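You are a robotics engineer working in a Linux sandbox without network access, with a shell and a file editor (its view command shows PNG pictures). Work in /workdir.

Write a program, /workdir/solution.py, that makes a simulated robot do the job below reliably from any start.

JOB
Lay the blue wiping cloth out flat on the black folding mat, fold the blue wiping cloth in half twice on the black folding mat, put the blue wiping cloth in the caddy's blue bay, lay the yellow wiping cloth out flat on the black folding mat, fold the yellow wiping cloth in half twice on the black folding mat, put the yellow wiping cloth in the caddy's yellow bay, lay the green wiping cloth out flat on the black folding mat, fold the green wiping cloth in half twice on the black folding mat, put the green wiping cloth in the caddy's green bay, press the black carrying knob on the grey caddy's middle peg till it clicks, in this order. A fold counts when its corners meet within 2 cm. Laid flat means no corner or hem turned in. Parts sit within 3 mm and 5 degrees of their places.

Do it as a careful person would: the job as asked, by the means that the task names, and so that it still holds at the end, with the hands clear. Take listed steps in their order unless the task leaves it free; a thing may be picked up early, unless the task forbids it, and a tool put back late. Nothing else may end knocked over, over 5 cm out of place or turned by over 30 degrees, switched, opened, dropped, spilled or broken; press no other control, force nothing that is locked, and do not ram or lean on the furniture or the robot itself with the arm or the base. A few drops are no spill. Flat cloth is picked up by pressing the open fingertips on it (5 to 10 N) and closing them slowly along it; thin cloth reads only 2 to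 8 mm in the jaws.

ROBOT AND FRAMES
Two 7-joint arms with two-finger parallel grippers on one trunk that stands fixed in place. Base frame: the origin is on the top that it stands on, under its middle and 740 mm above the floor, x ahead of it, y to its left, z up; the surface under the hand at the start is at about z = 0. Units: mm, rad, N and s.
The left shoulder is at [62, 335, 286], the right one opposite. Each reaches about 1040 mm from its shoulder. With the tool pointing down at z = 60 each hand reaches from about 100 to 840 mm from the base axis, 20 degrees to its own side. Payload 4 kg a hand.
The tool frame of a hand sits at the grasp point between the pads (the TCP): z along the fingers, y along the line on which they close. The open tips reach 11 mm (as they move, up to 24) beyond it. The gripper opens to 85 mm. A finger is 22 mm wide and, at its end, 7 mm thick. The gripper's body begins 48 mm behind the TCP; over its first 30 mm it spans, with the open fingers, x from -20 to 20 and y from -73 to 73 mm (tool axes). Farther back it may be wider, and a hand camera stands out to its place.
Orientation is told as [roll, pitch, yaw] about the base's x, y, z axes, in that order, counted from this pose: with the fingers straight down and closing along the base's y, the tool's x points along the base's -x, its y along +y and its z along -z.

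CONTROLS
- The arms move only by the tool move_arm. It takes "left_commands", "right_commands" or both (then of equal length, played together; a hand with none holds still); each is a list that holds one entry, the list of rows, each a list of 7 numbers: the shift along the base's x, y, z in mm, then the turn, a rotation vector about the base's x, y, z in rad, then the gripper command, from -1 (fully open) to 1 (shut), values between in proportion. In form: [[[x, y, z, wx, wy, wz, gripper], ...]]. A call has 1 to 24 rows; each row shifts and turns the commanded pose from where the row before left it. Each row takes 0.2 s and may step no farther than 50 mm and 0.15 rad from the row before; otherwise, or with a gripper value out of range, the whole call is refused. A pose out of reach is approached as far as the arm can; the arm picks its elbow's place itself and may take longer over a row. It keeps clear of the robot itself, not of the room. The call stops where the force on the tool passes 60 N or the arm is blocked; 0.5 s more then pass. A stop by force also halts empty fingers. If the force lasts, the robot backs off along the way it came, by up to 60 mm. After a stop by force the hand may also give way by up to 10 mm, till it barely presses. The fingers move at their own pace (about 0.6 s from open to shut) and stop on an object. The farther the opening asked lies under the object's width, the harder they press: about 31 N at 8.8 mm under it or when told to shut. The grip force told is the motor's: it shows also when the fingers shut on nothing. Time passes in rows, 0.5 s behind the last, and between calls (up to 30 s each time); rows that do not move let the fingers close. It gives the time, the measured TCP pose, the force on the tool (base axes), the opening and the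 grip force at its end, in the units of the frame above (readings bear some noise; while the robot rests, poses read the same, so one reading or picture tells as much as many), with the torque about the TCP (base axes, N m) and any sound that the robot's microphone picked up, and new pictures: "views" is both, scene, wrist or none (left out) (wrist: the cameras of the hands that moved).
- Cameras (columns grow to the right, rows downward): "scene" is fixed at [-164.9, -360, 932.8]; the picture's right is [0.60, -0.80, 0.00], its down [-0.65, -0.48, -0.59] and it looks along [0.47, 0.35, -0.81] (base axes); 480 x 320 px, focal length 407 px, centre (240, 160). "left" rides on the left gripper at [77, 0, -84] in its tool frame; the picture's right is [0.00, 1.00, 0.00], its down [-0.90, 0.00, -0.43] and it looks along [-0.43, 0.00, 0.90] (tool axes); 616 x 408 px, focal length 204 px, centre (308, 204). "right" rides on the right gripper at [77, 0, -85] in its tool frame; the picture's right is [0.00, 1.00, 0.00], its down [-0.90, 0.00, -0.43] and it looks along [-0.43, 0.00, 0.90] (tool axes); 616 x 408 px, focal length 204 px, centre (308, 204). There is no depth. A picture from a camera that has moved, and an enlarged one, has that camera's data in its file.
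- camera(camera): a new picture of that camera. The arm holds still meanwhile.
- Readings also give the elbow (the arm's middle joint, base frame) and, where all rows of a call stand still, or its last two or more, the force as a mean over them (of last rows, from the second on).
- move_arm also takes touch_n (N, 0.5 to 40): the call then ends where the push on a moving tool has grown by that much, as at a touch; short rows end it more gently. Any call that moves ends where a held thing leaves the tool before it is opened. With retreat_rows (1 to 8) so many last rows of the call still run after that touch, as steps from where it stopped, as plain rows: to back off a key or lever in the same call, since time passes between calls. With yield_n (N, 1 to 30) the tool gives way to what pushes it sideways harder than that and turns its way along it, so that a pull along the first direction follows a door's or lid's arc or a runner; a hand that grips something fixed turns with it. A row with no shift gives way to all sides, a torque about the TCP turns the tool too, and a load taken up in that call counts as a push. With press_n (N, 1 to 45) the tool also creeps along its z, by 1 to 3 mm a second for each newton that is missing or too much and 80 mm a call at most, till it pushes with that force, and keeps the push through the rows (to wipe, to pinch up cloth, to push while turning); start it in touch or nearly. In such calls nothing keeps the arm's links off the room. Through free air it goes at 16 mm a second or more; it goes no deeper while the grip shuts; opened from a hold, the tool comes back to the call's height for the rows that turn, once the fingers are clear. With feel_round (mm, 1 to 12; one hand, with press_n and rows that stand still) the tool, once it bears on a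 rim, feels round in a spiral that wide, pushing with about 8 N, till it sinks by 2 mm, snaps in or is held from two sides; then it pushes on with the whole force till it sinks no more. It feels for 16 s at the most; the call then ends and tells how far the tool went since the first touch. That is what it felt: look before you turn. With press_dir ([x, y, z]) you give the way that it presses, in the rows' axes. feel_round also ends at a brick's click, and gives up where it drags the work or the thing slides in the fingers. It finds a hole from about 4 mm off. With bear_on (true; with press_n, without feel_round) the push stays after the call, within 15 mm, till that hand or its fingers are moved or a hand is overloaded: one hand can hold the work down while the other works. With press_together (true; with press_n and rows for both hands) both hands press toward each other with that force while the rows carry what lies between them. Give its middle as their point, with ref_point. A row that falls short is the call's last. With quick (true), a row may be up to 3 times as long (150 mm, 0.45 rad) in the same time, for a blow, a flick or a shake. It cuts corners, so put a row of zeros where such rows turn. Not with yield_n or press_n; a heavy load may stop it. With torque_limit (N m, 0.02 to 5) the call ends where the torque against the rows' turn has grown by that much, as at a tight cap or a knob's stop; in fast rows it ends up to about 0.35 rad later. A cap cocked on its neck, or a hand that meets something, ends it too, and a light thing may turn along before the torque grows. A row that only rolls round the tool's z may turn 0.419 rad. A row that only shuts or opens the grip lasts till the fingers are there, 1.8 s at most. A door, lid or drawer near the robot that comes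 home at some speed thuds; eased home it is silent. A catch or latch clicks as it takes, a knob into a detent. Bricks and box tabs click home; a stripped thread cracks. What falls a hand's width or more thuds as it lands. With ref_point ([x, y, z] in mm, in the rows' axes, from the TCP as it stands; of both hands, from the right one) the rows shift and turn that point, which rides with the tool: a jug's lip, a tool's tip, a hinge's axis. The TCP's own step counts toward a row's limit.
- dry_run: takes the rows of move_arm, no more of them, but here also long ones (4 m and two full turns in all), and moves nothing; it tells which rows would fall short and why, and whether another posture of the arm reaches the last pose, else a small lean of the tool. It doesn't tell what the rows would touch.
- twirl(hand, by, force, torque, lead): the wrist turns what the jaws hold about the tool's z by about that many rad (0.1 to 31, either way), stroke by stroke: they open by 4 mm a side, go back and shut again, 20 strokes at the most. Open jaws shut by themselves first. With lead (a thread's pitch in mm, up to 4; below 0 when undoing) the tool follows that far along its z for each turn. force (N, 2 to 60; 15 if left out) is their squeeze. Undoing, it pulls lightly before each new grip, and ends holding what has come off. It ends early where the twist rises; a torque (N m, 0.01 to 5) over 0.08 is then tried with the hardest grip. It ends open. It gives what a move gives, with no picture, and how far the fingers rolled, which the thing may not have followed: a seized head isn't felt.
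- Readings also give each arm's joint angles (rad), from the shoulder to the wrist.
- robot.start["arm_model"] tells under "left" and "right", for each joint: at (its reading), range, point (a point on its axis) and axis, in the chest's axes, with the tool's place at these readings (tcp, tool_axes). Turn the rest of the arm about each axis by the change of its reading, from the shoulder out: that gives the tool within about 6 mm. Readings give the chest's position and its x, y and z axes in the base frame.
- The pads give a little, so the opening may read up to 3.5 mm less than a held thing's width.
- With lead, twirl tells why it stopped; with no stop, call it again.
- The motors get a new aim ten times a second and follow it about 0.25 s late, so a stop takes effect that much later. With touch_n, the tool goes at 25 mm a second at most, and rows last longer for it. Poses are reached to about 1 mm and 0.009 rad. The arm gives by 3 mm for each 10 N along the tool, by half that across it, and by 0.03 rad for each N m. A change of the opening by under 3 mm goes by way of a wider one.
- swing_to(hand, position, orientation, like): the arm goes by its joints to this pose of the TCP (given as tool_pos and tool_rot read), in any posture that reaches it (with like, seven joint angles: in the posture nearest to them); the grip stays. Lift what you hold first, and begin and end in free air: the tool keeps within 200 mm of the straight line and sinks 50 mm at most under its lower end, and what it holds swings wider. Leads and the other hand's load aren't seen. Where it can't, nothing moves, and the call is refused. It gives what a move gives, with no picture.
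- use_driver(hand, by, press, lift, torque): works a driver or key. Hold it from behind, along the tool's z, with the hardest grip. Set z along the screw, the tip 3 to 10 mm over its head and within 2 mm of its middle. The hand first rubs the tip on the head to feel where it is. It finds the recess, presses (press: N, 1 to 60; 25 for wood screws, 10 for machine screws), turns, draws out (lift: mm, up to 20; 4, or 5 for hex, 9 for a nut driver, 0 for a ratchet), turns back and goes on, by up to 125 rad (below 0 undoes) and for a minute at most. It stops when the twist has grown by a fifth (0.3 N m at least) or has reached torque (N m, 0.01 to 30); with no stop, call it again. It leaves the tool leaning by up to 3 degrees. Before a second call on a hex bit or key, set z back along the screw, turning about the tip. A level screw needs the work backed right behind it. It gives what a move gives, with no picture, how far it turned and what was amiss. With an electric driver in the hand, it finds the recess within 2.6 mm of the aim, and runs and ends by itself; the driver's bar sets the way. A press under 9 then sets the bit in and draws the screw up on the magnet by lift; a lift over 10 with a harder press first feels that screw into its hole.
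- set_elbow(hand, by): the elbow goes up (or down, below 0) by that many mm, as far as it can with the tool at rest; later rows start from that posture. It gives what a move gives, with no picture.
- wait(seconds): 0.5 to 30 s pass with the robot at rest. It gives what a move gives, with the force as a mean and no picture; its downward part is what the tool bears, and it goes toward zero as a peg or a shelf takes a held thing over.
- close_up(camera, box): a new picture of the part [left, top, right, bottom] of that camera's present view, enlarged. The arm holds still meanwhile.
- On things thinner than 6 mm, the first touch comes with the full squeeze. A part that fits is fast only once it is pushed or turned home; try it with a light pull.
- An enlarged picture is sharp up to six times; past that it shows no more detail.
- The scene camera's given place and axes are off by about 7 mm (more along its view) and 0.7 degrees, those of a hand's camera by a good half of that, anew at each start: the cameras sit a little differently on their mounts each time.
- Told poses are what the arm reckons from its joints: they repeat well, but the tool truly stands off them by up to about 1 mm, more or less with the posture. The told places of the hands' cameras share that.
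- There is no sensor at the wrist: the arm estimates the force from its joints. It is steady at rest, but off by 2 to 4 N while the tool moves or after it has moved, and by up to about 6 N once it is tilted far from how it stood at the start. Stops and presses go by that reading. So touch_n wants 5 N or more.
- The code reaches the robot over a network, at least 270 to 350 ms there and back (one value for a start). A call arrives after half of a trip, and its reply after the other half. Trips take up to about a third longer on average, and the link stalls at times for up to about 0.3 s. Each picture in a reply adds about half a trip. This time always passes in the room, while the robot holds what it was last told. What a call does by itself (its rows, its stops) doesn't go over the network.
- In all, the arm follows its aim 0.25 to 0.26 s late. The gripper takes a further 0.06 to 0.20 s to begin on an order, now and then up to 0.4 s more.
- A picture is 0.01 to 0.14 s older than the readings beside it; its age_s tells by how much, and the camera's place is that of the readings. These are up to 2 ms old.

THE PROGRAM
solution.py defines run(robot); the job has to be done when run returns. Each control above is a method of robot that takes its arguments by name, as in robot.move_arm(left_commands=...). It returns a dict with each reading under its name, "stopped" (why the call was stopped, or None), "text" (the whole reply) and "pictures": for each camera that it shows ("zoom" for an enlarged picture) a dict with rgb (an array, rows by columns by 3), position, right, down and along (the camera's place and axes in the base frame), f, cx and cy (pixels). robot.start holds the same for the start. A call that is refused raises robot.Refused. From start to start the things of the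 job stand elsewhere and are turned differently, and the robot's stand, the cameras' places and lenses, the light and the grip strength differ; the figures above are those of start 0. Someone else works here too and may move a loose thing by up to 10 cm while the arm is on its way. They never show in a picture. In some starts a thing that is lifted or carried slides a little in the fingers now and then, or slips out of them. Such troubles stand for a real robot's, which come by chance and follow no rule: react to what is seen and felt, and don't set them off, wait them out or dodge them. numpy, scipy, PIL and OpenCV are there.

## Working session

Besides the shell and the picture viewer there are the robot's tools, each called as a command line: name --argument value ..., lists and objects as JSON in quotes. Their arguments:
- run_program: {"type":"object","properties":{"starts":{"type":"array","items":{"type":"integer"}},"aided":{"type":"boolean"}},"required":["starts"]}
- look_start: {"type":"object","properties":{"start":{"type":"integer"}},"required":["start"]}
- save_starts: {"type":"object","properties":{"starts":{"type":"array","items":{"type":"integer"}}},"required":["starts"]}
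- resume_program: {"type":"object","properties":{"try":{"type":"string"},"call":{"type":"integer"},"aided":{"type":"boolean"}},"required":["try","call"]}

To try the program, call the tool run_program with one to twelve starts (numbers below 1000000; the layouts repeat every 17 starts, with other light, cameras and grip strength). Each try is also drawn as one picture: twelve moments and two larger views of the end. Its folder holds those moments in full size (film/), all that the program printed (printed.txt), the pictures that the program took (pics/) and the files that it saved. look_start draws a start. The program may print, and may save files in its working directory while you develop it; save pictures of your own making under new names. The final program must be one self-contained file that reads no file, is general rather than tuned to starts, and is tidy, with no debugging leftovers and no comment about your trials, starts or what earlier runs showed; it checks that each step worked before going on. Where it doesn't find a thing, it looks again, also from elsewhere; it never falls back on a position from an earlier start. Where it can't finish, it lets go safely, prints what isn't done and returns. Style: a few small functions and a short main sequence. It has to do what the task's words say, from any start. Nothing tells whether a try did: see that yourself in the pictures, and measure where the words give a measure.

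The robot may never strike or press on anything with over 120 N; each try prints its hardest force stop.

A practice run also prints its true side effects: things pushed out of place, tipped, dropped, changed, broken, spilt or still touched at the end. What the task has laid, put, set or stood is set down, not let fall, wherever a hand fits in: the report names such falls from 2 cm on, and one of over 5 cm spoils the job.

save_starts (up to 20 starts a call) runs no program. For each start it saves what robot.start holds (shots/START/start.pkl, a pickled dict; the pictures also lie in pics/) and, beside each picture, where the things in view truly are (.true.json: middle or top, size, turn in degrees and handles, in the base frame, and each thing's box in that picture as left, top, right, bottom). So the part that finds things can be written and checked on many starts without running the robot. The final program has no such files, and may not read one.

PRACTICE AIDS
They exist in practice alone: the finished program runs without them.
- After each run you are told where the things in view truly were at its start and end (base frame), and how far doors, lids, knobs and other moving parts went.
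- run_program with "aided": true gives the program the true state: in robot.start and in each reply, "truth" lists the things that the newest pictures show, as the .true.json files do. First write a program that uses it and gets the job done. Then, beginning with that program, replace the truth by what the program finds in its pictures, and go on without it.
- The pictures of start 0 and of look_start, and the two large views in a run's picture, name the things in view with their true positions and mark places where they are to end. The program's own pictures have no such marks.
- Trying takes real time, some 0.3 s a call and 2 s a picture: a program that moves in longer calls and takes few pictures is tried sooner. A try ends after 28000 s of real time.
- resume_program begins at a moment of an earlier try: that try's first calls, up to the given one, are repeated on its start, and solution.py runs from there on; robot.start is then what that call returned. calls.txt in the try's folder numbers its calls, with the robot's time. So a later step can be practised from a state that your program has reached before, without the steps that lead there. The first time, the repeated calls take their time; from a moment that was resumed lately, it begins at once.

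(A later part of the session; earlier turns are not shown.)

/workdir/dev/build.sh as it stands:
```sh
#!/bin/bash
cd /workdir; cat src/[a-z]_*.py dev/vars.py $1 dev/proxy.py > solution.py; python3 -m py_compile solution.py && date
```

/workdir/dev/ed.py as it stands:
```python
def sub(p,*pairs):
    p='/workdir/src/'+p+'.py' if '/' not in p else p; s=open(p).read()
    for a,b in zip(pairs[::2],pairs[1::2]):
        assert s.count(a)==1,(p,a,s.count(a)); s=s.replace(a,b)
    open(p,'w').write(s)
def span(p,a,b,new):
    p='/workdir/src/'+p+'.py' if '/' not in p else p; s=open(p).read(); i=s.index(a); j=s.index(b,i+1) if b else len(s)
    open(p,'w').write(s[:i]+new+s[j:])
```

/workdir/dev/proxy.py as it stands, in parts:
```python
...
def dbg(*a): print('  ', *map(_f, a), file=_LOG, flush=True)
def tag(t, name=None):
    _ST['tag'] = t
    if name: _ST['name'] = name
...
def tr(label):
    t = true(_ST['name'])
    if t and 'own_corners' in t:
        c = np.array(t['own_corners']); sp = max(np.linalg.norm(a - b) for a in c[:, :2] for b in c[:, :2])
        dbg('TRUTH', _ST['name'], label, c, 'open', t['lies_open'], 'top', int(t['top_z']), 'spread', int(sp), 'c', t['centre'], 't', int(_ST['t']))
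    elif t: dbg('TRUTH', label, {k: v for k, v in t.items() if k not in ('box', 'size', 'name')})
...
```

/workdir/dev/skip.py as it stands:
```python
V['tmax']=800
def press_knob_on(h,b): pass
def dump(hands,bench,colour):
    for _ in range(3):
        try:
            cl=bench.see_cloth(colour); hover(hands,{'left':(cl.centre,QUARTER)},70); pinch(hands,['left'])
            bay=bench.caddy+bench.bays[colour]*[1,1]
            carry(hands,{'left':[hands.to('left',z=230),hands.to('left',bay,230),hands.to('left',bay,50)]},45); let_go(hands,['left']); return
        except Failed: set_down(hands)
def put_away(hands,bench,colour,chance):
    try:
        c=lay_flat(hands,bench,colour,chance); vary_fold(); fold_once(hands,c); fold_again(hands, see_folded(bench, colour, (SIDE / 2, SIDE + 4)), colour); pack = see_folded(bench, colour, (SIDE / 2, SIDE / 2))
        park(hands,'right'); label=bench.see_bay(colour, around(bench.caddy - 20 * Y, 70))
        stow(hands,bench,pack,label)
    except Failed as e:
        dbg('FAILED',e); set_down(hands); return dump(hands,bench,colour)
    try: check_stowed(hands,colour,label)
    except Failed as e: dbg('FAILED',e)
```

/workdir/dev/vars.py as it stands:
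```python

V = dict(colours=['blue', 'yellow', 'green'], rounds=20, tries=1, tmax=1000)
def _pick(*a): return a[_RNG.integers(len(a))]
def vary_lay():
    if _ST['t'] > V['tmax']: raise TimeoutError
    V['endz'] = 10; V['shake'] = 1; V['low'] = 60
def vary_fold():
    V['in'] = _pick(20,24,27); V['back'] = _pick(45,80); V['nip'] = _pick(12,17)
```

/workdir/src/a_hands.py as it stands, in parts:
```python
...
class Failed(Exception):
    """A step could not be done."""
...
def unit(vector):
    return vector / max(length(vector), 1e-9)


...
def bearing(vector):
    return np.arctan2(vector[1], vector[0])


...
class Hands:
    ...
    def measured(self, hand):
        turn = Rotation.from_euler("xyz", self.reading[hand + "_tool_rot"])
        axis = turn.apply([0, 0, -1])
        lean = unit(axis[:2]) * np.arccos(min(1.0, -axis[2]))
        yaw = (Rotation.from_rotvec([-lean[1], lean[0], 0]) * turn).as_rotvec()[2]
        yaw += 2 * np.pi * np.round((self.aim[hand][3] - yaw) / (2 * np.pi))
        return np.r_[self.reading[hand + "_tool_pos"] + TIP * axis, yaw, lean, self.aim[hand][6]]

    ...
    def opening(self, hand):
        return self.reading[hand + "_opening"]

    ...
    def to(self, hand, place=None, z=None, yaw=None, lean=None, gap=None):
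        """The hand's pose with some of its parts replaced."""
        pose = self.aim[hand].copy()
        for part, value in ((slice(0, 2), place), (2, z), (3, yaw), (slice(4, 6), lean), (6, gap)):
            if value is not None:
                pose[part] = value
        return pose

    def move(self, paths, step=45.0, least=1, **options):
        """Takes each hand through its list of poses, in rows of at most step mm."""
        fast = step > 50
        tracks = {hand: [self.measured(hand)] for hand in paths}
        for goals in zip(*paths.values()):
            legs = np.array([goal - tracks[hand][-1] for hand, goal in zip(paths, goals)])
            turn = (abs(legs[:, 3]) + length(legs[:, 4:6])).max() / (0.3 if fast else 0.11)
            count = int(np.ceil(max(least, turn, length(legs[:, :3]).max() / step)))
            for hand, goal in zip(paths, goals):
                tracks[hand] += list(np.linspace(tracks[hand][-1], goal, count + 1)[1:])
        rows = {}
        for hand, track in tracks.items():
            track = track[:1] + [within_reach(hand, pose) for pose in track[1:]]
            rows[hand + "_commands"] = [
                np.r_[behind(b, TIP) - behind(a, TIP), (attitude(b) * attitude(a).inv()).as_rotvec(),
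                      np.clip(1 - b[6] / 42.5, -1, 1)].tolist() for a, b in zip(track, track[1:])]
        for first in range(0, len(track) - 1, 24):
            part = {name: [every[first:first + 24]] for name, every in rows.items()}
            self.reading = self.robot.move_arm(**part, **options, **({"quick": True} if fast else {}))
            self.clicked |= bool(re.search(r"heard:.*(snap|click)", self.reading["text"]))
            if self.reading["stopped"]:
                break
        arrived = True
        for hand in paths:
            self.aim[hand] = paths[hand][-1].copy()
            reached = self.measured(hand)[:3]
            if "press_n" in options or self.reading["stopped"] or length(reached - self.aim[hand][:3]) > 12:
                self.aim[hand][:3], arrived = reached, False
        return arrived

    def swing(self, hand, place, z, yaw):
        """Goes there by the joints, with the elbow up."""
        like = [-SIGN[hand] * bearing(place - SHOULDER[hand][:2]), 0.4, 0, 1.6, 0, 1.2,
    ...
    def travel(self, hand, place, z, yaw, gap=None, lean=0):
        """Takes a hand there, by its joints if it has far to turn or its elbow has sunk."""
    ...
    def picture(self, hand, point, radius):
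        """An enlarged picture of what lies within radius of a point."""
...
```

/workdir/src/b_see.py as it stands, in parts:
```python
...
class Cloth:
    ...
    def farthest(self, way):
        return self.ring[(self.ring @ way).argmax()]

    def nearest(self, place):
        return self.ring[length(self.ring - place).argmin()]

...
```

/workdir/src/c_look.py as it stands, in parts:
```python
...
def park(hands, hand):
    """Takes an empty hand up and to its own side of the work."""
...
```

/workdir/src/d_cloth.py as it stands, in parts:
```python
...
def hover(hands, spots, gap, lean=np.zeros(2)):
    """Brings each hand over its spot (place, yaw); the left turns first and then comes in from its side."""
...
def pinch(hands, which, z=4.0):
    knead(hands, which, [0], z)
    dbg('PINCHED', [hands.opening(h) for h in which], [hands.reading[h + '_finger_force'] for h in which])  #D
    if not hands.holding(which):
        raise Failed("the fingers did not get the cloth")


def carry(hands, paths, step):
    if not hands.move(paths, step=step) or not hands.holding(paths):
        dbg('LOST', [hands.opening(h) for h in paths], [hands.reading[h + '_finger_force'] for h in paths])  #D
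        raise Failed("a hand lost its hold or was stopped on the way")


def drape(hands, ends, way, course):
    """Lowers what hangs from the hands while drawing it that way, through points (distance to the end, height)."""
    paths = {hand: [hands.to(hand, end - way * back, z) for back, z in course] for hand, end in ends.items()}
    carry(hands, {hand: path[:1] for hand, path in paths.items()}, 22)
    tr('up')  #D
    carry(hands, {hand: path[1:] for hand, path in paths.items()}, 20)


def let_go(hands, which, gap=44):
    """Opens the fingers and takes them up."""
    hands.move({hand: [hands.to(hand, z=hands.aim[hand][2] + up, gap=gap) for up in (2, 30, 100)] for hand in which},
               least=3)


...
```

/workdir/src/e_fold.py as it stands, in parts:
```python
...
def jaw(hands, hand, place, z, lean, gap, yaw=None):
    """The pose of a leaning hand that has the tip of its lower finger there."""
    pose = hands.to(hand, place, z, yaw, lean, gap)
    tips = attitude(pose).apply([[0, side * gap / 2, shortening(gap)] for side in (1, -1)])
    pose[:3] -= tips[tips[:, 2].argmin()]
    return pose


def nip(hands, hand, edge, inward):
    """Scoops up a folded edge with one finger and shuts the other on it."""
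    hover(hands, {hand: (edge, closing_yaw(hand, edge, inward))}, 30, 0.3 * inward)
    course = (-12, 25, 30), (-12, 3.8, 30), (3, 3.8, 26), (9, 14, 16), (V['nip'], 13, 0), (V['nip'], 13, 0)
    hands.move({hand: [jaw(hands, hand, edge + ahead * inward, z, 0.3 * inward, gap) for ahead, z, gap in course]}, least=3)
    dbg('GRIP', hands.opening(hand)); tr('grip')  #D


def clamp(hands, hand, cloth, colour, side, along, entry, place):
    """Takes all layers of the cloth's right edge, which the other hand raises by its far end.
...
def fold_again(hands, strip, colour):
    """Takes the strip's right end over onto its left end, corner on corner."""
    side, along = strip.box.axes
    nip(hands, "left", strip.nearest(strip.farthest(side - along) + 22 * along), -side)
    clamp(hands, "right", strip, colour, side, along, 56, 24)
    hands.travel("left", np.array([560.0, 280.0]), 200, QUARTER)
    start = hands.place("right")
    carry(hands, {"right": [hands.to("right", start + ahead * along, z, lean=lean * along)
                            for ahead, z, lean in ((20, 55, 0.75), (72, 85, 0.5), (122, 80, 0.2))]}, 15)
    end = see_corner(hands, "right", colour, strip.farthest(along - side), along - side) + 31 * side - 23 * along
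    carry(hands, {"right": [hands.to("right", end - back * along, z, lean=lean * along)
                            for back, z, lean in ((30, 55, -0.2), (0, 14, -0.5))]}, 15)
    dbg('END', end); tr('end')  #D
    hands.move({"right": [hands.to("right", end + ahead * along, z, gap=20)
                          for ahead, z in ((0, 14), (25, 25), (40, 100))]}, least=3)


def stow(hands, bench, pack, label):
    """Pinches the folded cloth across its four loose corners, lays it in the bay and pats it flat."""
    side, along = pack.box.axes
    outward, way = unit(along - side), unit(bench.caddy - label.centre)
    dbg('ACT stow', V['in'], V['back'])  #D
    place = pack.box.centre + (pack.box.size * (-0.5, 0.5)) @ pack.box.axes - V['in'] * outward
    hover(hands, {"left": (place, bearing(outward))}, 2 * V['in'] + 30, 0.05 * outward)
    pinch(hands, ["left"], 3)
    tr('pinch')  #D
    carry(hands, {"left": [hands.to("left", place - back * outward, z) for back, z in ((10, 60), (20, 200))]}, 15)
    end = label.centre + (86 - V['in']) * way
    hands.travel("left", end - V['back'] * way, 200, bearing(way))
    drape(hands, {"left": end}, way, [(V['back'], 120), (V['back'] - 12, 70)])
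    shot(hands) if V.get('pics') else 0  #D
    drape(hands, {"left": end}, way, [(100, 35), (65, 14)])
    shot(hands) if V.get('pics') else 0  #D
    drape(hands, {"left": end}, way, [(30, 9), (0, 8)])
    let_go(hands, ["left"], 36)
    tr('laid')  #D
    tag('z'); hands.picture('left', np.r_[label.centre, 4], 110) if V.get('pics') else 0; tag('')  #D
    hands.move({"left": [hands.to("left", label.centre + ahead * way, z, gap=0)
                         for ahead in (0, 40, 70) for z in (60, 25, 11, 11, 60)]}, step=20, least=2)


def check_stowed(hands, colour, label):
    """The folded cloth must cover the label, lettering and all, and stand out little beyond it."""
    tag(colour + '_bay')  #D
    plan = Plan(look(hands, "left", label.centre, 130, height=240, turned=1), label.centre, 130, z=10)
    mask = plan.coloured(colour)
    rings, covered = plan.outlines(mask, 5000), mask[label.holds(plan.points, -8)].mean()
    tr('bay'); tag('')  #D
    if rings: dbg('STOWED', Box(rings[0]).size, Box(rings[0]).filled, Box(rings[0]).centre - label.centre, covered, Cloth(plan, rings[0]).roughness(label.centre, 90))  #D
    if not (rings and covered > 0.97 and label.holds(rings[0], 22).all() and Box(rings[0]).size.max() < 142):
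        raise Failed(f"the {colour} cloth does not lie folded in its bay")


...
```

View /workdir/v/a.png

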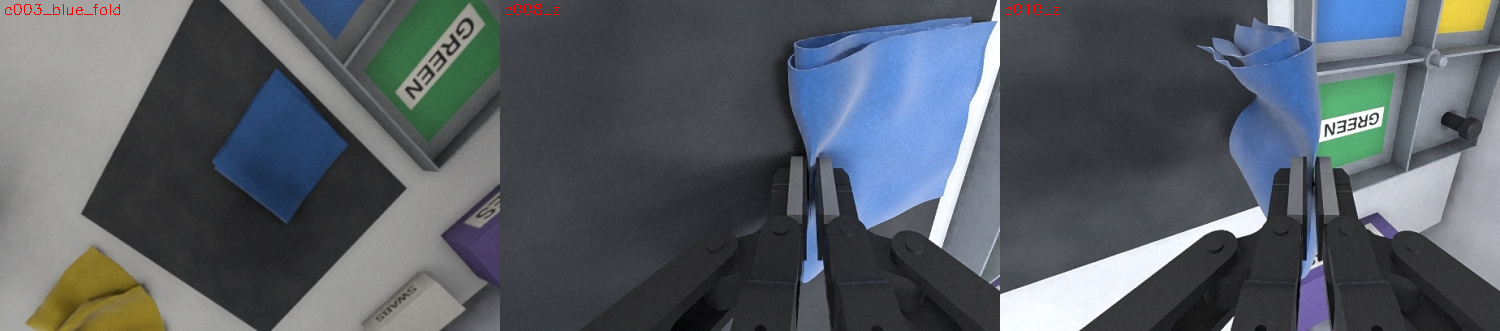

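```bash
cd /workdir; cp -r src src_bak_0050; python3 - <<'E'
exec(open('dev/ed.py').read())
span('e_fold','def stow(','def check_stowed(','''def land(hands, label, end):
    way = label.axes[1]
    course = [hands.to("left", label.centre + ahead * way, z, label.angle + np.pi, lean * way) for ahead, z, lean in
              ((60, 170, 0.7), (62, 125, 0.7), (32, 90, 0.7), (2, 60, 0.7), (-18, 35, 0.6), (end, 12, 0.45))]
    carry(hands, {"left": course[:2]}, 20)
    tr('up')  #D
    carry(hands, {"left": course[2:]}, 12)
    let_go(hands, ["left"], 20)


def stow(hands, bench, pack, label):
    side, along = pack.box.axes
    dbg('ACT stow', V['kind'], V['end'])  #D
    if V['kind'] == 'E':
        edge = pack.nearest(pack.box.centre - 62 * along)
        hover(hands, {"left": (edge, bearing(-side))}, 36, 0.5 * along)
        hands.move({"left": [jaw(hands, "left", edge + (17 - 0.88 * gap) * along, z, 0.5 * along, gap)
                             for z, gap in ((35, 36), (7, 36), (7, 18), (8, 0), (8, 0))]}, least=4)
        dbg('PINCHED', [hands.opening('left')]); tr('pinch'); tag('z'); hands.picture('left', hands.measured('left')[:3], 70); tag('')  #D
        carry(hands, {"left": [hands.to("left", edge + ahead * along, z) for ahead, z in ((30, 60), (70, 120), (90, 170))]}, 15)
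        return land(hands, label, -36)
    if V['kind'] == 'W':
        hands.travel("left", pack.centre + 100 * side + 240 * along, 150, bearing(-along))
        nip(hands, "right", pack.farthest(side - along), unit(along - side))
        clamp(hands, "left", pack, _ST['name'], -along, -side, 62, 56)
        carry(hands, {"left": [hands.to("left", hands.place("left") - back * side, z, lean=-lean * side)
                               for back, z, lean in ((25, 60, 0.75), (60, 120, 0.6), (80, 170, 0.4))]}, 15)
        park(hands, "right")
        return land(hands, label, -33)
    outward, way = unit(along - side), unit(bench.caddy - label.centre)
    place = pack.box.centre + (pack.box.size * (-0.5, 0.5)) @ pack.box.axes - 24 * outward
    hover(hands, {"left": (place, bearing(outward))}, 78, 0.04 * outward)
    pinch(hands, ["left"], 3)
    tr('pinch')  #D
    carry(hands, {"left": [hands.to("left", place - back * outward, z) for back, z in ((10, 60), (20, 200))]}, 15)
    end = label.centre + 62 * way
    hands.travel("left", end - 120 * way, 200, bearing(way))
    drape(hands, {"left": end}, way, [(120, 120), (112, 70), (95, 35), (65, 14), (30, 9), (0, 8)])
    let_go(hands, ["left"], 36)
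    tr('laid')  #D
    hands.move({"left": [hands.to("left", label.centre + ahead * way, z, gap=0)
                         for ahead in (0, 45, 76) for z in (60, 25, 11, 11, 60)]}, step=20, least=2)


''')
sub('e_fold','+ 31 * side - 23 * along',"+ 31 * side - V['end'] * along")
sub('dev/vars.py',"V['in'] = _pick(20,24,27); V['back'] = _pick(45,80);","V['kind'], V['end'] = _pick(('E',8),('E',14),('E',20),('O',21),('W',21));")
sub('a_hands','''                self.aim[hand][:3], arrived = reached, False
''','''                self.aim[hand][:3], arrived = reached, False
        if self.reading["stopped"] and not options:
            self.aim.update({hand: self.measured(hand) for hand in paths})
            raise Failed(f"a move was stopped: {self.reading['stopped']}")
''')
sub('dev/skip.py',"V['tmax']=800","V['tmax']=1100")
E
grep -h "stopped" runs/05[0-6]*/log.txt | sed 's/row [0-9]*//; s/[0-9.]\+/N/g' | cut -c1-150 | sort | uniq -c | sort -rn | head; dev/build.sh dev/skip.py
```

```text
     24    FAILED a hand lost its hold or was stopped on the way
     20    TEXT stopped in  (right hand): the held thing left the tool; the commanded pose is now the measured one
      7    TEXT stopped in  (left hand): the arm was blocked (upper arm on something outside); the commanded pose is now the measured one
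      6    TEXT stopped in  (left hand): the held thing left the tool; the commanded pose is now the measured one
      6    TEXT stopped in  (left hand): it sank and bears again, or is held from two sides; the commanded pose is now the measured one
      1    TEXT stopped in  (left hand): the force on the tool passed its limit at N N (the readings are from after the stop); the commanded pose is now the m
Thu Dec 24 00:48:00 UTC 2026
```

run_program --starts '[0,1,2,4,5,6,7,9,10,11,12,14]' --aided true

```text
start 0: the program ran to its end; ended at 960 s after 339 calls; force stops 0; side effects: none; picture: runs/084_start0/film.png
truly, at the start (base frame, mm): blue wiping cloth middle [311.0, -80.0, 17.0], its own corners [[380.0, 11.0, 3.0], [357.0, -106.0, 3.0], [292.0, -200.0, 23.0], [257.0, -50.0, 3.0]], 40% lying open; black folding mat top [360.0, -95.0, 2.0], turned -90.0 degrees; caddy's blue bay top [278.0, 166.0, 4.0], turned -90.0 degrees; yellow wiping cloth middle [267.0, -376.0, 16.0], its own corners [[228.0, -382.0, 1.0], [260.0, -469.0, 2.0], [338.0, -311.0, 1.0], [189.0, -277.0, 3.0]], 41% lying open; caddy's yellow bay top [278.0, 331.0, 4.0], turned -90.0 degrees; green wiping cloth middle [505.0, -386.0, 14.0], its own corners [[393.0, -314.0, 1.0], [535.0, -343.0, 1.0], [596.0, -387.0, 1.0], [523.0, -507.0, 7.0]], 40% lying open; caddy's green bay top [443.0, 166.0, 4.0], turned -90.0 degrees; black carrying knob middle [510.0, 359.0, 29.0], turned -4.0 degrees; hand paste tin middle [670.0, -260.0, 30.0], turned -90.0 degrees; hairnet box middle [670.0, -460.0, 35.0], turned -87.0 degrees; glove box middle [670.0, 140.0, 30.0], turned -93.0 degrees; grey caddy middle [360.0, 248.0, 27.0], turned -90.0 degrees; swab box middle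 [670.0, -70.0, 23.0], turned -91.0 degrees
truly, at the end (base frame, mm): blue wiping cloth middle [281.0, 180.0, 15.0], its own corners [[234.0, 197.0, 5.0], [234.0, 233.0, 6.0], [236.0, 245.0, 5.0], [236.0, 220.0, 5.0]], 25% lying open; black folding mat top [360.0, -95.0, 2.0], turned -90.0 degrees; caddy's blue bay top [278.0, 166.0, 4.0], turned -90.0 degrees; yellow wiping cloth middle [301.0, 353.0, 20.0], its own corners [[345.0, 309.0, 8.0], [238.0, 370.0, 6.0], [206.0, 379.0, 8.0], [335.0, 302.0, 18.0]], 23% lying open; caddy's yellow bay top [278.0, 331.0, 4.0], turned -90.0 degrees; green wiping cloth middle [443.0, 170.0, 10.0], its own corners [[390.0, 227.0, 5.0], [394.0, 235.0, 9.0], [393.0, 237.0, 8.0], [393.0, 236.0, 7.0]], 26% lying open; caddy's green bay top [443.0, 166.0, 4.0], turned -90.0 degrees; black carrying knob middle [510.0, 359.0, 29.0], turned -4.0 degrees; hairnet box middle [670.0, -460.0, 35.0], turned -87.0 degrees; grey caddy middle [360.0, 248.0, 27.0], turned -90.0 degrees; hand paste tin middle [670.0, -260.0, 30.0], turned -90.0 degrees; glove box middle [670.0, 140.0, 30.0], turned -93.0 degrees

start 1: the program ran to its end; ended at 408 s after 159 calls; force stops 14, the hardest at 81 N; side effects: wc blue is still touched; picture: runs/084_start1/film.png
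truly, at the start (base frame, mm): blue wiping cloth middle [320.0, -89.0, 16.0], its own corners [[371.0, 7.0, 3.0], [373.0, -112.0, 3.0], [341.0, -197.0, 3.0], [272.0, -44.0, 3.0]], 39% lying open; black folding mat top [360.0, -95.0, 2.0], turned -90.0 degrees; caddy's blue bay top [278.0, 165.0, 4.0], turned -90.0 degrees; yellow wiping cloth middle [267.0, -334.0, 15.0], its own corners [[207.0, -348.0, 19.0], [225.0, -423.0, 1.0], [404.0, -295.0, 3.0], [227.0, -215.0, 5.0]], 47% lying open; caddy's yellow bay top [278.0, 330.0, 4.0], turned -90.0 degrees; green wiping cloth middle [524.0, -372.0, 15.0], its own corners [[413.0, -299.0, 1.0], [554.0, -318.0, 1.0], [620.0, -348.0, 1.0], [540.0, -496.0, 4.0]], 41% lying open; caddy's green bay top [443.0, 165.0, 4.0], turned -90.0 degrees; black carrying knob middle [480.0, 316.0, 29.0], turned -41.0 degrees; hand paste tin middle [670.0, -260.0, 30.0], turned -90.0 degrees; glove box middle [670.0, 140.0, 30.0], turned -93.0 degrees; grey caddy middle [360.0, 248.0, 27.0], turned -90.0 degrees; swab box middle [670.0, -70.0, 23.0], turned -91.0 degrees; hairnet box middle [670.0, -460.0, 35.0], turned -87.0 degrees
truly, at the end (base frame, mm): blue wiping cloth middle [349.0, -86.0, 99.0], its own corners [[342.0, -18.0, 3.0], [383.0, -99.0, 3.0], [309.0, -106.0, 137.0], [378.0, -75.0, 85.0]], 11% lying open; black folding mat top [360.0, -95.0, 2.0], turned -90.0 degrees; caddy's blue bay top [278.0, 165.0, 4.0], turned -90.0 degrees; yellow wiping cloth middle [267.0, -334.0, 15.0], its own corners [[207.0, -348.0, 19.0], [225.0, -423.0, 1.0], [404.0, -295.0, 3.0], [227.0, -215.0, 5.0]], 47% lying open; caddy's yellow bay top [278.0, 330.0, 4.0], turned -90.0 degrees; green wiping cloth middle [524.0, -372.0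, 15.0], its own corners [[413.0, -299.0, 1.0], [554.0, -318.0, 1.0], [620.0, -348.0, 1.0], [540.0, -496.0, 4.0]], 41% lying open; caddy's green bay top [443.0, 165.0, 4.0], turned -90.0 degrees; black carrying knob middle [480.0, 316.0, 29.0], turned -41.0 degrees; grey caddy middle [360.0, 248.0, 27.0], turned -90.0 degrees; swab box middle [670.0, -70.0, 23.0], turned -91.0 degrees; hand paste tin middle [670.0, -260.0, 30.0], turned -90.0 degrees; glove box middle [670.0, 140.0, 30.0], turned -93.0 degrees

start 2: the program ran to its end; ended at 1165 s after 445 calls; force stops 0; side effects: none; picture: runs/084_start2/film.png
truly, at the start (base frame, mm): blue wiping cloth middle [280.0, -46.0, 16.0], its own corners [[321.0, 49.0, 3.0], [348.0, -71.0, 3.0], [271.0, -175.0, 3.0], [228.0, -1.0, 3.0]], 44% lying open; black folding mat top [310.0, -95.0, 2.0], turned -90.0 degrees; caddy's blue bay top [228.0, 165.0, 4.0], turned -90.0 degrees; yellow wiping cloth middle [206.0, -341.0, 14.0], its own corners [[164.0, -367.0, 1.0], [208.0, -448.0, 1.0], [286.0, -234.0, 3.0], [117.0, -258.0, 1.0]], 42% lying open; caddy's yellow bay top [228.0, 330.0, 4.0], turned -90.0 degrees; green wiping cloth middle [438.0, -369.0, 21.0], its own corners [[358.0, -324.0, 1.0], [479.0, -340.0, 1.0], [525.0, -390.0, 1.0], [451.0, -471.0, 9.0]], 28% lying open; caddy's green bay top [393.0, 165.0, 4.0], turned -90.0 degrees; black carrying knob middle [403.0, 284.0, 29.0], turned 61.0 degrees; hairnet box middle [620.0, -460.0, 35.0], turned -87.0 degrees; hand paste tin middle [620.0, -260.0, 30.0], turned -90.0 degrees; glove box middle [620.0, 140.0, 30.0], turned -93.0 degrees; swab box middle [620.0, -70.0, 23.0], turned -91.0 degrees; grey caddy middle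 [310.0, 248.0, 27.0], turned -90.0 degrees
truly, at the end (base frame, mm): blue wiping cloth middle [228.0, 181.0, 14.0], its own corners [[177.0, 212.0, 5.0], [170.0, 232.0, 12.0], [169.0, 225.0, 7.0], [170.0, 228.0, 6.0]], 24% lying open; black folding mat top [310.0, -95.0, 2.0], turned -90.0 degrees; caddy's blue bay top [228.0, 165.0, 4.0], turned -90.0 degrees; yellow wiping cloth middle [237.0, 329.0, 29.0], its own corners [[257.0, 345.0, 6.0], [229.0, 298.0, 5.0], [248.0, 295.0, 5.0], [284.0, 375.0, 5.0]], 19% lying open; caddy's yellow bay top [228.0, 330.0, 4.0], turned -90.0 degrees; green wiping cloth middle [385.0, 166.0, 8.0], its own corners [[430.0, 211.0, 5.0], [445.0, 220.0, 10.0], [443.0, 207.0, 21.0], [436.0, 211.0, 25.0]], 27% lying open; caddy's green bay top [393.0, 165.0, 4.0], turned -90.0 degrees; black carrying knob middle [403.0, 284.0, 29.0], turned 61.0 degrees; hairnet box middle [620.0, -460.0, 35.0], turned -87.0 degrees; hand paste tin middle [620.0, -260.0, 30.0], turned -90.0 degrees; grey caddy middle [310.0, 248.0, 27.0], turned -90.0 degrees; swab box middle [620.0, -70.0, 23.0], turned -91.0 degrees; glove box middle [620.0, 140.0, 30.0], turned -93.0 degrees

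start 4: the program ran to its end; ended at 1115 s after 433 calls; force stops 0; side effects: none; picture: runs/084_start4/film.png
truly, at the start (base frame, mm): blue wiping cloth middle [321.0, -76.0, 17.0], its own corners [[392.0, 8.0, 3.0], [364.0, -102.0, 3.0], [343.0, -204.0, 13.0], [273.0, -27.0, 3.0]], 40% lying open; black folding mat top [360.0, -95.0, 2.0], turned -90.0 degrees; caddy's blue bay top [278.0, 165.0, 4.0], turned -90.0 degrees; yellow wiping cloth middle [217.0, -337.0, 19.0], its own corners [[188.0, -364.0, 1.0], [214.0, -433.0, 18.0], [307.0, -278.0, 1.0], [160.0, -270.0, 3.0]], 32% lying open; caddy's yellow bay top [278.0, 330.0, 4.0], turned -90.0 degrees; green wiping cloth middle [513.0, -357.0, 15.0], its own corners [[385.0, -339.0, 1.0], [531.0, -296.0, 1.0], [593.0, -326.0, 1.0], [586.0, -456.0, 8.0]], 40% lying open; caddy's green bay top [443.0, 165.0, 4.0], turned -90.0 degrees; black carrying knob middle [472.0, 371.0, 29.0], turned -171.0 degrees; hairnet box middle [670.0, -460.0, 35.0], turned -87.0 degrees; hand paste tin middle [670.0, -260.0, 30.0], turned -90.0 degrees; glove box middle [670.0, 140.0, 30.0], turned -93.0 degrees; swab box middle [670.0, -70.0, 23.0], turned -91.0 degrees; grey caddy middle [360.0, 248.0, 27.0], turned -90.0 degrees
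truly, at the end (base frame, mm): blue wiping cloth middle [280.0, 178.0, 17.0], its own corners [[239.0, 186.0, 5.0], [234.0, 232.0, 5.0], [240.0, 231.0, 5.0], [254.0, 225.0, 5.0]], 21% lying open; black folding mat top [360.0, -95.0, 2.0], turned -90.0 degrees; caddy's blue bay top [278.0, 165.0, 4.0], turned -90.0 degrees; yellow wiping cloth middle [272.0, 340.0, 12.0], its own corners [[224.0, 395.0, 5.0], [223.0, 400.0, 5.0], [219.0, 404.0, 11.0], [227.0, 374.0, 5.0]], 25% lying open; caddy's yellow bay top [278.0, 330.0, 4.0], turned -90.0 degrees; green wiping cloth middle [365.0, -79.0, 4.0], its own corners [[490.0, 42.0, 11.0], [483.0, -195.0, 3.0], [242.0, -204.0, 3.0], [249.0, 37.0, 13.0]], 96% lying open; caddy's green bay top [443.0, 165.0, 4.0], turned -90.0 degrees; black carrying knob middle [472.0, 371.0, 29.0], turned -171.0 degrees; grey caddy middle [360.0, 248.0, 27.0], turned -90.0 degrees; glove box middle [670.0, 140.0, 30.0], turned -93.0 degrees; swab box middle [670.0, -70.0, 23.0], turned -91.0 degrees

start 5: the program ran to its end; ended at 1112 s after 422 calls; force stops 0; side effects: none; picture: runs/084_start5/film.png
truly, at the start (base frame, mm): blue wiping cloth middle [339.0, -49.0, 17.0], its own corners [[345.0, 41.0, 3.0], [382.0, -77.0, 3.0], [373.0, -162.0, 11.0], [297.0, -19.0, 4.0]], 42% lying open; black folding mat top [360.0, -95.0, 2.0], turned -90.0 degrees; caddy's blue bay top [278.0, 166.0, 4.0], turned -90.0 degrees; yellow wiping cloth middle [246.0, -372.0, 23.0], its own corners [[181.0, -368.0, 5.0], [192.0, -438.0, 6.0], [364.0, -379.0, 1.0], [238.0, -269.0, 1.0]], 33% lying open; caddy's yellow bay top [278.0, 331.0, 4.0], turned -90.0 degrees; green wiping cloth middle [506.0, -396.0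, 17.0], its own corners [[432.0, -331.0, 23.0], [527.0, -343.0, 1.0], [599.0, -369.0, 1.0], [562.0, -504.0, 7.0]], 36% lying open; caddy's green bay top [443.0, 166.0, 4.0], turned -90.0 degrees; black carrying knob middle [405.0, 313.0, 29.0], turned -152.0 degrees; grey caddy middle [360.0, 248.0, 27.0], turned -90.0 degrees; glove box middle [670.0, 140.0, 30.0], turned -93.0 degrees; swab box middle [670.0, -70.0, 23.0], turned -91.0 degrees; hand paste tin middle [670.0, -260.0, 30.0], turned -90.0 degrees
truly, at the end (base frame, mm): blue wiping cloth middle [278.0, 176.0, 14.0], its own corners [[226.0, 213.0, 5.0], [225.0, 226.0, 5.0], [223.0, 234.0, 5.0], [222.0, 232.0, 5.0]], 26% lying open; black folding mat top [360.0, -95.0, 2.0], turned -90.0 degrees; caddy's blue bay top [277.0, 166.0, 4.0], turned -90.0 degrees; yellow wiping cloth middle [276.0, 339.0, 23.0], its own corners [[231.0, 385.0, 5.0], [230.0, 380.0, 5.0], [259.0, 398.0, 5.0], [255.0, 397.0, 5.0]], 16% lying open; caddy's yellow bay top [278.0, 331.0, 4.0], turned -90.0 degrees; green wiping cloth middle [368.0, -87.0, 3.0], its own corners [[485.0, 37.0, 3.0], [487.0, -204.0, 3.0], [252.0, -210.0, 7.0], [244.0, 32.0, 15.0]], 98% lying open; caddy's green bay top [442.0, 166.0, 4.0], turned -90.0 degrees; black carrying knob middle [405.0, 313.0, 29.0], turned -152.0 degrees; grey caddy middle [360.0, 248.0, 27.0], turned -90.0 degrees; glove box middle [670.0, 140.0, 30.0], turned -93.0 degrees; swab box middle [670.0, -70.0, 23.0], turned -91.0 degrees

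start 6: the program ran to its end; ended at 1105 s after 410 calls; force stops 0; side effects: none; picture: runs/084_start6/film.png
truly, at the start (base frame, mm): blue wiping cloth middle [374.0, -57.0, 20.0], its own corners [[415.0, 31.0, 3.0], [406.0, -72.0, 3.0], [375.0, -175.0, 3.0], [318.0, -11.0, 22.0]], 32% lying open; black folding mat top [360.0, -95.0, 2.0], turned -90.0 degrees; caddy's blue bay top [278.0, 165.0, 4.0], turned -90.0 degrees; yellow wiping cloth middle [275.0, -389.0, 15.0], its own corners [[225.0, -398.0, 25.0], [237.0, -458.0, 1.0], [407.0, -368.0, 4.0], [226.0, -275.0, 5.0]], 43% lying open; caddy's yellow bay top [278.0, 330.0, 4.0], turned -90.0 degrees; green wiping cloth middle [492.0, -421.0, 14.0], its own corners [[391.0, -338.0, 1.0], [535.0, -395.0, 1.0], [592.0, -435.0, 1.0], [520.0, -530.0, 7.0]], 40% lying open; caddy's green bay top [443.0, 165.0, 4.0], turned -90.0 degrees; black carrying knob middle [474.0, 357.0, 29.0], turned -14.0 degrees; grey caddy middle [360.0, 248.0, 27.0], turned -90.0 degrees; glove box middle [670.0, 140.0, 30.0], turned -93.0 degrees; hand paste tin middle [670.0, -260.0, 30.0], turned -90.0 degrees; hairnet box middle [670.0, -460.0, 35.0], turned -87.0 degrees; swab box middle [670.0, -70.0, 23.0], turned -91.0 degrees
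truly, at the end (base frame, mm): blue wiping cloth middle [280.0, 154.0, 10.0], its own corners [[319.0, 220.0, 8.0], [319.0, 181.0, 20.0], [325.0, 229.0, 9.0], [324.0, 218.0, 9.0]], 25% lying open; black folding mat top [360.0, -95.0, 2.0], turned -90.0 degrees; caddy's blue bay top [278.0, 165.0, 4.0], turned -90.0 degrees; yellow wiping cloth middle [427.0, 1.0, 15.0], its own corners [[423.0, -40.0, 3.0], [373.0, 74.0, 5.0], [443.0, -112.0, 4.0], [447.0, 2.0, 9.0]], 21% lying open; caddy's yellow bay top [278.0, 330.0, 4.0], turned -90.0 degrees; green wiping cloth middle [348.0, -60.0, 13.0], its own corners [[449.0, -104.0, 31.0], [243.0, -164.0, 3.0], [242.0, 61.0, 6.0], [460.0, 16.0, 45.0]], 76% lying open; caddy's green bay top [443.0, 165.0, 4.0], turned -90.0 degrees; black carrying knob middle [474.0, 357.0, 29.0], turned -14.0 degrees; grey caddy middle [360.0, 248.0, 27.0], turned -90.0 degrees; glove box middle [670.0, 140.0, 30.0], turned -93.0 degrees; swab box middle [670.0, -70.0, 23.0], turned -91.0 degrees

start 7: the program ran to its end; ended at 940 s after 370 calls; force stops 0; side effects: none; picture: runs/084_start7/film.png
truly, at the start (base frame, mm): blue wiping cloth middle [342.0, -68.0, 16.0], its own corners [[394.0, 14.0, 3.0], [400.0, -107.0, 4.0], [337.0, -195.0, 3.0], [310.0, -10.0, 3.0]], 41% lying open; black folding mat top [360.0, -95.0, 2.0], turned -90.0 degrees; caddy's blue bay top [278.0, 166.0, 4.0], turned -90.0 degrees; yellow wiping cloth middle [242.0, -366.0, 15.0], its own corners [[189.0, -378.0, 14.0], [237.0, -451.0, 1.0], [284.0, -270.0, 1.0], [160.0, -277.0, 1.0]], 39% lying open; caddy's yellow bay top [278.0, 331.0, 4.0], turned -90.0 degrees; green wiping cloth middle [507.0, -389.0, 16.0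], its own corners [[386.0, -335.0, 3.0], [544.0, -330.0, 1.0], [587.0, -367.0, 1.0], [547.0, -503.0, 7.0]], 39% lying open; caddy's green bay top [443.0, 166.0, 4.0], turned -90.0 degrees; black carrying knob middle [475.0, 313.0, 29.0], turned -21.0 degrees; glove box middle [670.0, 140.0, 30.0], turned -93.0 degrees; swab box middle [670.0, -70.0, 23.0], turned -91.0 degrees; grey caddy middle [360.0, 248.0, 27.0], turned -90.0 degrees; hand paste tin middle [670.0, -260.0, 30.0], turned -90.0 degrees
truly, at the end (base frame, mm): blue wiping cloth middle [277.0, 182.0, 20.0], its own corners [[245.0, 214.0, 5.0], [228.0, 213.0, 5.0], [318.0, 116.0, 12.0], [279.0, 107.0, 5.0]], 23% lying open; black folding mat top [360.0, -95.0, 2.0], turned -90.0 degrees; caddy's blue bay top [277.0, 165.0, 4.0], turned -90.0 degrees; yellow wiping cloth middle [272.0, 355.0, 10.0], its own corners [[215.0, 410.0, 29.0], [220.0, 405.0, 25.0], [213.0, 404.0, 5.0], [222.0, 410.0, 18.0]], 25% lying open; caddy's yellow bay top [277.0, 330.0, 4.0], turned -90.0 degrees; green wiping cloth middle [445.0, 179.0, 10.0], its own corners [[380.0, 206.0, 5.0], [397.0, 238.0, 8.0], [390.0, 239.0, 9.0], [382.0, 222.0, 13.0]], 25% lying open; caddy's green bay top [442.0, 165.0, 4.0], turned -90.0 degrees; black carrying knob middle [475.0, 312.0, 29.0], turned -21.0 degrees; hairnet box middle [670.0, -460.0, 35.0], turned -87.0 degrees; grey caddy middle [360.0, 247.0, 27.0], turned -90.0 degrees; hand paste tin middle [670.0, -260.0, 30.0], turned -90.0 degrees; glove box middle [670.0, 140.0, 30.0], turned -93.0 degrees

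start 9: the program ran to its end; ended at 878 s after 307 calls; force stops 0; side effects: none; picture: runs/084_start9/film.png
truly, at the start (base frame, mm): blue wiping cloth middle [348.0, -61.0, 18.0], its own corners [[416.0, 16.0, 3.0], [400.0, -90.0, 3.0], [339.0, -179.0, 9.0], [314.0, -16.0, 3.0]], 39% lying open; black folding mat top [360.0, -95.0, 2.0], turned -90.0 degrees; caddy's blue bay top [278.0, 165.0, 4.0], turned -90.0 degrees; yellow wiping cloth middle [266.0, -385.0, 14.0], its own corners [[183.0, -419.0, 16.0], [220.0, -466.0, 1.0], [388.0, -343.0, 1.0], [211.0, -273.0, 1.0]], 42% lying open; caddy's yellow bay top [278.0, 330.0, 4.0], turned -90.0 degrees; green wiping cloth middle [461.0, -359.0, 18.0], its own corners [[383.0, -287.0, 31.0], [505.0, -300.0, 1.0], [546.0, -341.0, 1.0], [501.0, -475.0, 5.0]], 34% lying open; caddy's green bay top [443.0, 165.0, 4.0], turned -90.0 degrees; black carrying knob middle [424.0, 351.0, 29.0], turned 86.0 degrees; hand paste tin middle [670.0, -260.0, 30.0], turned -90.0 degrees; grey caddy middle [360.0, 248.0, 27.0], turned -90.0 degrees; glove box middle [670.0, 140.0, 30.0], turned -93.0 degrees; hairnet box middle [670.0, -460.0, 35.0], turned -87.0 degrees; swab box middle [670.0, -70.0, 23.0], turned -91.0 degrees
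truly, at the end (base frame, mm): blue wiping cloth middle [279.0, 159.0, 9.0], its own corners [[320.0, 226.0, 8.0], [322.0, 227.0, 5.0], [324.0, 227.0, 5.0], [301.0, 221.0, 5.0]], 25% lying open; black folding mat top [360.0, -95.0, 2.0], turned -90.0 degrees; caddy's blue bay top [278.0, 165.0, 4.0], turned -90.0 degrees; yellow wiping cloth middle [280.0, 332.0, 11.0], its own corners [[226.0, 400.0, 5.0], [229.0, 397.0, 8.0], [218.0, 367.0, 5.0], [226.0, 383.0, 5.0]], 26% lying open; caddy's yellow bay top [278.0, 330.0, 4.0], turned -90.0 degrees; green wiping cloth middle [441.0, 179.0, 10.0], its own corners [[387.0, 238.0, 6.0], [396.0, 229.0, 5.0], [385.0, 240.0, 11.0], [383.0, 242.0, 7.0]], 26% lying open; caddy's green bay top [443.0, 165.0, 4.0], turned -90.0 degrees; black carrying knob middle [424.0, 351.0, 29.0], turned 86.0 degrees; hairnet box middle [670.0, -460.0, 35.0], turned -87.0 degrees; grey caddy middle [360.0, 248.0, 27.0], turned -90.0 degrees; hand paste tin middle [670.0, -260.0, 30.0], turned -90.0 degrees; glove box middle [670.0, 140.0, 30.0], turned -93.0 degrees

start 10: the program ran to its end; ended at 1027 s after 371 calls; force stops 0; side effects: none; picture: runs/084_start10/film.png
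truly, at the start (base frame, mm): blue wiping cloth middle [326.0, -63.0, 16.0], its own corners [[389.0, 8.0, 3.0], [378.0, -103.0, 3.0], [307.0, -188.0, 3.0], [291.0, -23.0, 5.0]], 41% lying open; black folding mat top [360.0, -95.0, 2.0], turned -90.0 degrees; caddy's blue bay top [278.0, 166.0, 4.0], turned -90.0 degrees; yellow wiping cloth middle [254.0, -357.0, 15.0], its own corners [[184.0, -376.0, 25.0], [223.0, -452.0, 1.0], [373.0, -290.0, 2.0], [204.0, -260.0, 1.0]], 42% lying open; caddy's yellow bay top [278.0, 331.0, 4.0], turned -90.0 degrees; green wiping cloth middle [505.0, -365.0, 17.0], its own corners [[393.0, -302.0, 1.0], [545.0, -318.0, 1.0], [592.0, -353.0, 1.0], [546.0, -482.0, 1.0]], 39% lying open; caddy's green bay top [443.0, 166.0, 4.0], turned -90.0 degrees; black carrying knob middle [480.0, 354.0, 29.0], turned 91.0 degrees; glove box middle [670.0, 140.0, 30.0], turned -93.0 degrees; swab box middle [670.0, -70.0, 23.0], turned -91.0 degrees; grey caddy middle [360.0, 248.0, 27.0], turned -90.0 degrees; hand paste tin middle [670.0, -260.0, 30.0], turned -90.0 degrees
truly, at the end (base frame, mm): blue wiping cloth middle [276.0, 174.0, 11.0], its own corners [[220.0, 240.0, 22.0], [227.0, 228.0, 5.0], [220.0, 226.0, 5.0], [224.0, 209.0, 5.0]], 26% lying open; black folding mat top [360.0, -95.0, 2.0], turned -90.0 degrees; caddy's blue bay top [278.0, 166.0, 4.0], turned -90.0 degrees; yellow wiping cloth middle [274.0, 337.0, 28.0], its own corners [[233.0, 288.0, 5.0], [241.0, 288.0, 6.0], [240.0, 397.0, 5.0], [238.0, 362.0, 5.0]], 24% lying open; caddy's yellow bay top [278.0, 331.0, 4.0], turned -90.0 degrees; green wiping cloth middle [438.0, 165.0, 24.0], its own corners [[411.0, 230.0, 5.0], [448.0, 199.0, 8.0], [399.0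, 222.0, 28.0], [415.0, 227.0, 33.0]], 19% lying open; caddy's green bay top [443.0, 166.0, 4.0], turned -90.0 degrees; black carrying knob middle [480.0, 354.0, 29.0], turned 91.0 degrees; hairnet box middle [670.0, -460.0, 35.0], turned -87.0 degrees; grey caddy middle [360.0, 248.0, 27.0], turned -90.0 degrees; hand paste tin middle [670.0, -260.0, 30.0], turned -90.0 degrees; glove box middle [670.0, 140.0, 30.0], turned -93.0 degrees

start 11: the program ran to its end; ended at 1057 s after 388 calls; force stops 0; side effects: none; picture: runs/084_start11/film.png
truly, at the start (base frame, mm): blue wiping cloth middle [344.0, -61.0, 17.0], its own corners [[392.0, 33.0, 3.0], [395.0, -99.0, 4.0], [367.0, -183.0, 7.0], [296.0, -14.0, 3.0]], 40% lying open; black folding mat top [360.0, -95.0, 2.0], turned -90.0 degrees; caddy's blue bay top [278.0, 165.0, 4.0], turned -90.0 degrees; yellow wiping cloth middle [272.0, -370.0, 14.0], its own corners [[187.0, -371.0, 1.0], [208.0, -444.0, 1.0], [371.0, -325.0, 1.0], [228.0, -249.0, 5.0]], 46% lying open; caddy's yellow bay top [278.0, 330.0, 4.0], turned -90.0 degrees; green wiping cloth middle [501.0, -436.0, 15.0], its own corners [[388.0, -363.0, 1.0], [531.0, -388.0, 1.0], [592.0, -434.0, 1.0], [510.0, -556.0, 7.0]], 39% lying open; caddy's green bay top [443.0, 165.0, 4.0], turned -90.0 degrees; black carrying knob middle [423.0, 280.0, 29.0], turned -14.0 degrees; grey caddy middle [360.0, 248.0, 27.0], turned -90.0 degrees; glove box middle [670.0, 140.0, 30.0], turned -93.0 degrees; hairnet box middle [670.0, -460.0, 35.0], turned -87.0 degrees; hand paste tin middle [670.0, -260.0, 30.0], turned -90.0 degrees; swab box middle [670.0, -70.0, 23.0], turned -91.0 degrees
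truly, at the end (base frame, mm): blue wiping cloth middle [274.0, 151.0, 11.0], its own corners [[325.0, 198.0, 5.0], [320.0, 178.0, 5.0], [327.0, 210.0, 27.0], [326.0, 210.0, 25.0]], 27% lying open; black folding mat top [360.0, -95.0, 2.0], turned -90.0 degrees; caddy's blue bay top [278.0, 165.0, 4.0], turned -90.0 degrees; yellow wiping cloth middle [288.0, 328.0, 35.0], its own corners [[313.0, 318.0, 5.0], [289.0, 382.0, 5.0], [272.0, 404.0, 5.0], [307.0, 285.0, 11.0]], 17% lying open; caddy's yellow bay top [278.0, 330.0, 4.0], turned -90.0 degrees; green wiping cloth middle [437.0, 174.0, 12.0], its own corners [[396.0, 218.0, 5.0], [392.0, 236.0, 23.0], [387.0, 233.0, 13.0], [393.0, 225.0, 5.0]], 24% lying open; caddy's green bay top [443.0, 165.0, 4.0], turned -90.0 degrees; black carrying knob middle [423.0, 280.0, 29.0], turned -14.0 degrees; hairnet box middle [670.0, -460.0, 35.0], turned -87.0 degrees; grey caddy middle [360.0, 248.0, 27.0], turned -90.0 degrees; hand paste tin middle [670.0, -260.0, 30.0], turned -90.0 degrees; glove box middle [670.0, 140.0, 30.0], turned -93.0 degrees

start 12: the program ran to its end; ended at 1102 s after 409 calls; force stops 0; side effects: none; picture: runs/084_start12/film.png
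truly, at the start (base frame, mm): blue wiping cloth middle [322.0, -119.0, 16.0], its own corners [[384.0, -26.0, 3.0], [365.0, -140.0, 3.0], [355.0, -238.0, 11.0], [269.0, -97.0, 3.0]], 41% lying open; black folding mat top [360.0, -95.0, 2.0], turned -90.0 degrees; caddy's blue bay top [278.0, 165.0, 4.0], turned -90.0 degrees; yellow wiping cloth middle [283.0, -373.0, 12.0], its own corners [[241.0, -398.0, 8.0], [246.0, -473.0, 1.0], [379.0, -304.0, 1.0], [217.0, -260.0, 4.0]], 47% lying open; caddy's yellow bay top [278.0, 330.0, 4.0], turned -90.0 degrees; green wiping cloth middle [507.0, -407.0, 16.0], its own corners [[395.0, -330.0, 1.0], [545.0, -373.0, 1.0], [611.0, -416.0, 1.0], [503.0, -520.0, 6.0]], 39% lying open; caddy's green bay top [443.0, 165.0, 4.0], turned -90.0 degrees; black carrying knob middle [417.0, 306.0, 29.0], turned 75.0 degrees; grey caddy middle [360.0, 248.0, 27.0], turned -90.0 degrees; hairnet box middle [670.0, -460.0, 35.0], turned -87.0 degrees; glove box middle [670.0, 140.0, 30.0], turned -93.0 degrees; swab box middle [670.0, -70.0, 23.0], turned -91.0 degrees; hand paste tin middle [670.0, -260.0, 30.0], turned -90.0 degrees
truly, at the end (base frame, mm): blue wiping cloth middle [282.0, 164.0, 33.0], its own corners [[272.0, 140.0, 13.0], [316.0, 208.0, 12.0], [229.0, 238.0, 5.0], [255.0, 113.0, 13.0]], 23% lying open; black folding mat top [360.0, -95.0, 2.0], turned -90.0 degrees; caddy's blue bay top [278.0, 165.0, 4.0], turned -90.0 degrees; yellow wiping cloth middle [283.0, 331.0, 24.0], its own corners [[237.0, 301.0, 5.0], [262.0, 303.0, 13.0], [315.0, 413.0, 45.0], [260.0, 382.0, 5.0]], 22% lying open; caddy's yellow bay top [278.0, 330.0, 4.0], turned -90.0 degrees; green wiping cloth middle [382.0, -90.0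, 5.0], its own corners [[476.0, 22.0, 3.0], [486.0, -191.0, 3.0], [270.0, -210.0, 8.0], [268.0, 27.0, 3.0]], 91% lying open; caddy's green bay top [443.0, 165.0, 4.0], turned -90.0 degrees; black carrying knob middle [417.0, 306.0, 29.0], turned 75.0 degrees; grey caddy middle [360.0, 248.0, 27.0], turned -90.0 degrees; glove box middle [670.0, 140.0, 30.0], turned -93.0 degrees; swab box middle [670.0, -70.0, 23.0], turned -91.0 degrees

start 14: the program ran to its end; ended at 901 s after 324 calls; force stops 0; side effects: none; picture: runs/084_start14/film.png
truly, at the start (base frame, mm): blue wiping cloth middle [319.0, -78.0, 17.0], its own corners [[386.0, 1.0, 3.0], [354.0, -95.0, 3.0], [305.0, -214.0, 31.0], [276.0, -33.0, 3.0]], 40% lying open; black folding mat top [310.0, -95.0, 2.0], turned -90.0 degrees; yellow wiping cloth middle [195.0, -398.0, 15.0], its own corners [[142.0, -400.0, 20.0], [166.0, -466.0, 1.0], [321.0, -356.0, 1.0], [161.0, -288.0, 2.0]], 39% lying open; green wiping cloth middle [449.0, -397.0, 16.0], its own corners [[330.0, -329.0, 1.0], [484.0, -328.0, 1.0], [545.0, -393.0, 1.0], [457.0, -519.0, 7.0]], 41% lying open; caddy's green bay top [393.0, 165.0, 4.0], turned -90.0 degrees; black carrying knob middle [490.0, 304.0, 26.0], turned -108.0 degrees; hairnet box middle [620.0, -460.0, 35.0], turned -87.0 degrees; glove box middle [620.0, 140.0, 30.0], turned -93.0 degrees; hand paste tin middle [620.0, -260.0, 30.0], turned -90.0 degrees; grey caddy middle [310.0, 248.0, 27.0], turned -90.0 degrees; swab box middle [620.0, -70.0, 23.0], turned -91.0 degrees
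truly, at the end (base frame, mm): blue wiping cloth middle [224.0, 160.0, 9.0], its own corners [[274.0, 218.0, 20.0], [272.0, 220.0, 17.0], [275.0, 225.0, 14.0], [268.0, 206.0, 5.0]], 25% lying open; black folding mat top [310.0, -95.0, 2.0], turned -90.0 degrees; caddy's blue bay top [228.0, 165.0, 4.0], turned -90.0 degrees; yellow wiping cloth middle [220.0, 322.0, 15.0], its own corners [[290.0, 287.0, 6.0], [293.0, 295.0, 7.0], [268.0, 268.0, 5.0], [284.0, 282.0, 5.0]], 23% lying open; caddy's yellow bay top [228.0, 330.0, 4.0], turned -90.0 degrees; green wiping cloth middle [385.0, 172.0, 9.0], its own corners [[331.0, 231.0, 5.0], [333.0, 223.0, 5.0], [333.0, 239.0, 6.0], [336.0, 236.0, 5.0]], 26% lying open; caddy's green bay top [393.0, 165.0, 4.0], turned -90.0 degrees; black carrying knob middle [490.0, 304.0, 26.0], turned -108.0 degrees; hairnet box middle [620.0, -460.0, 35.0], turned -87.0 degrees; hand paste tin middle [620.0, -260.0, 30.0], turned -90.0 degrees; grey caddy middle [310.0, 248.0, 27.0], turned -90.0 degrees; swab box middle [620.0, -70.0, 23.0], turned -91.0 degrees; glove box middle [620.0, 140.0, 30.0], turned -93.0 degrees
```

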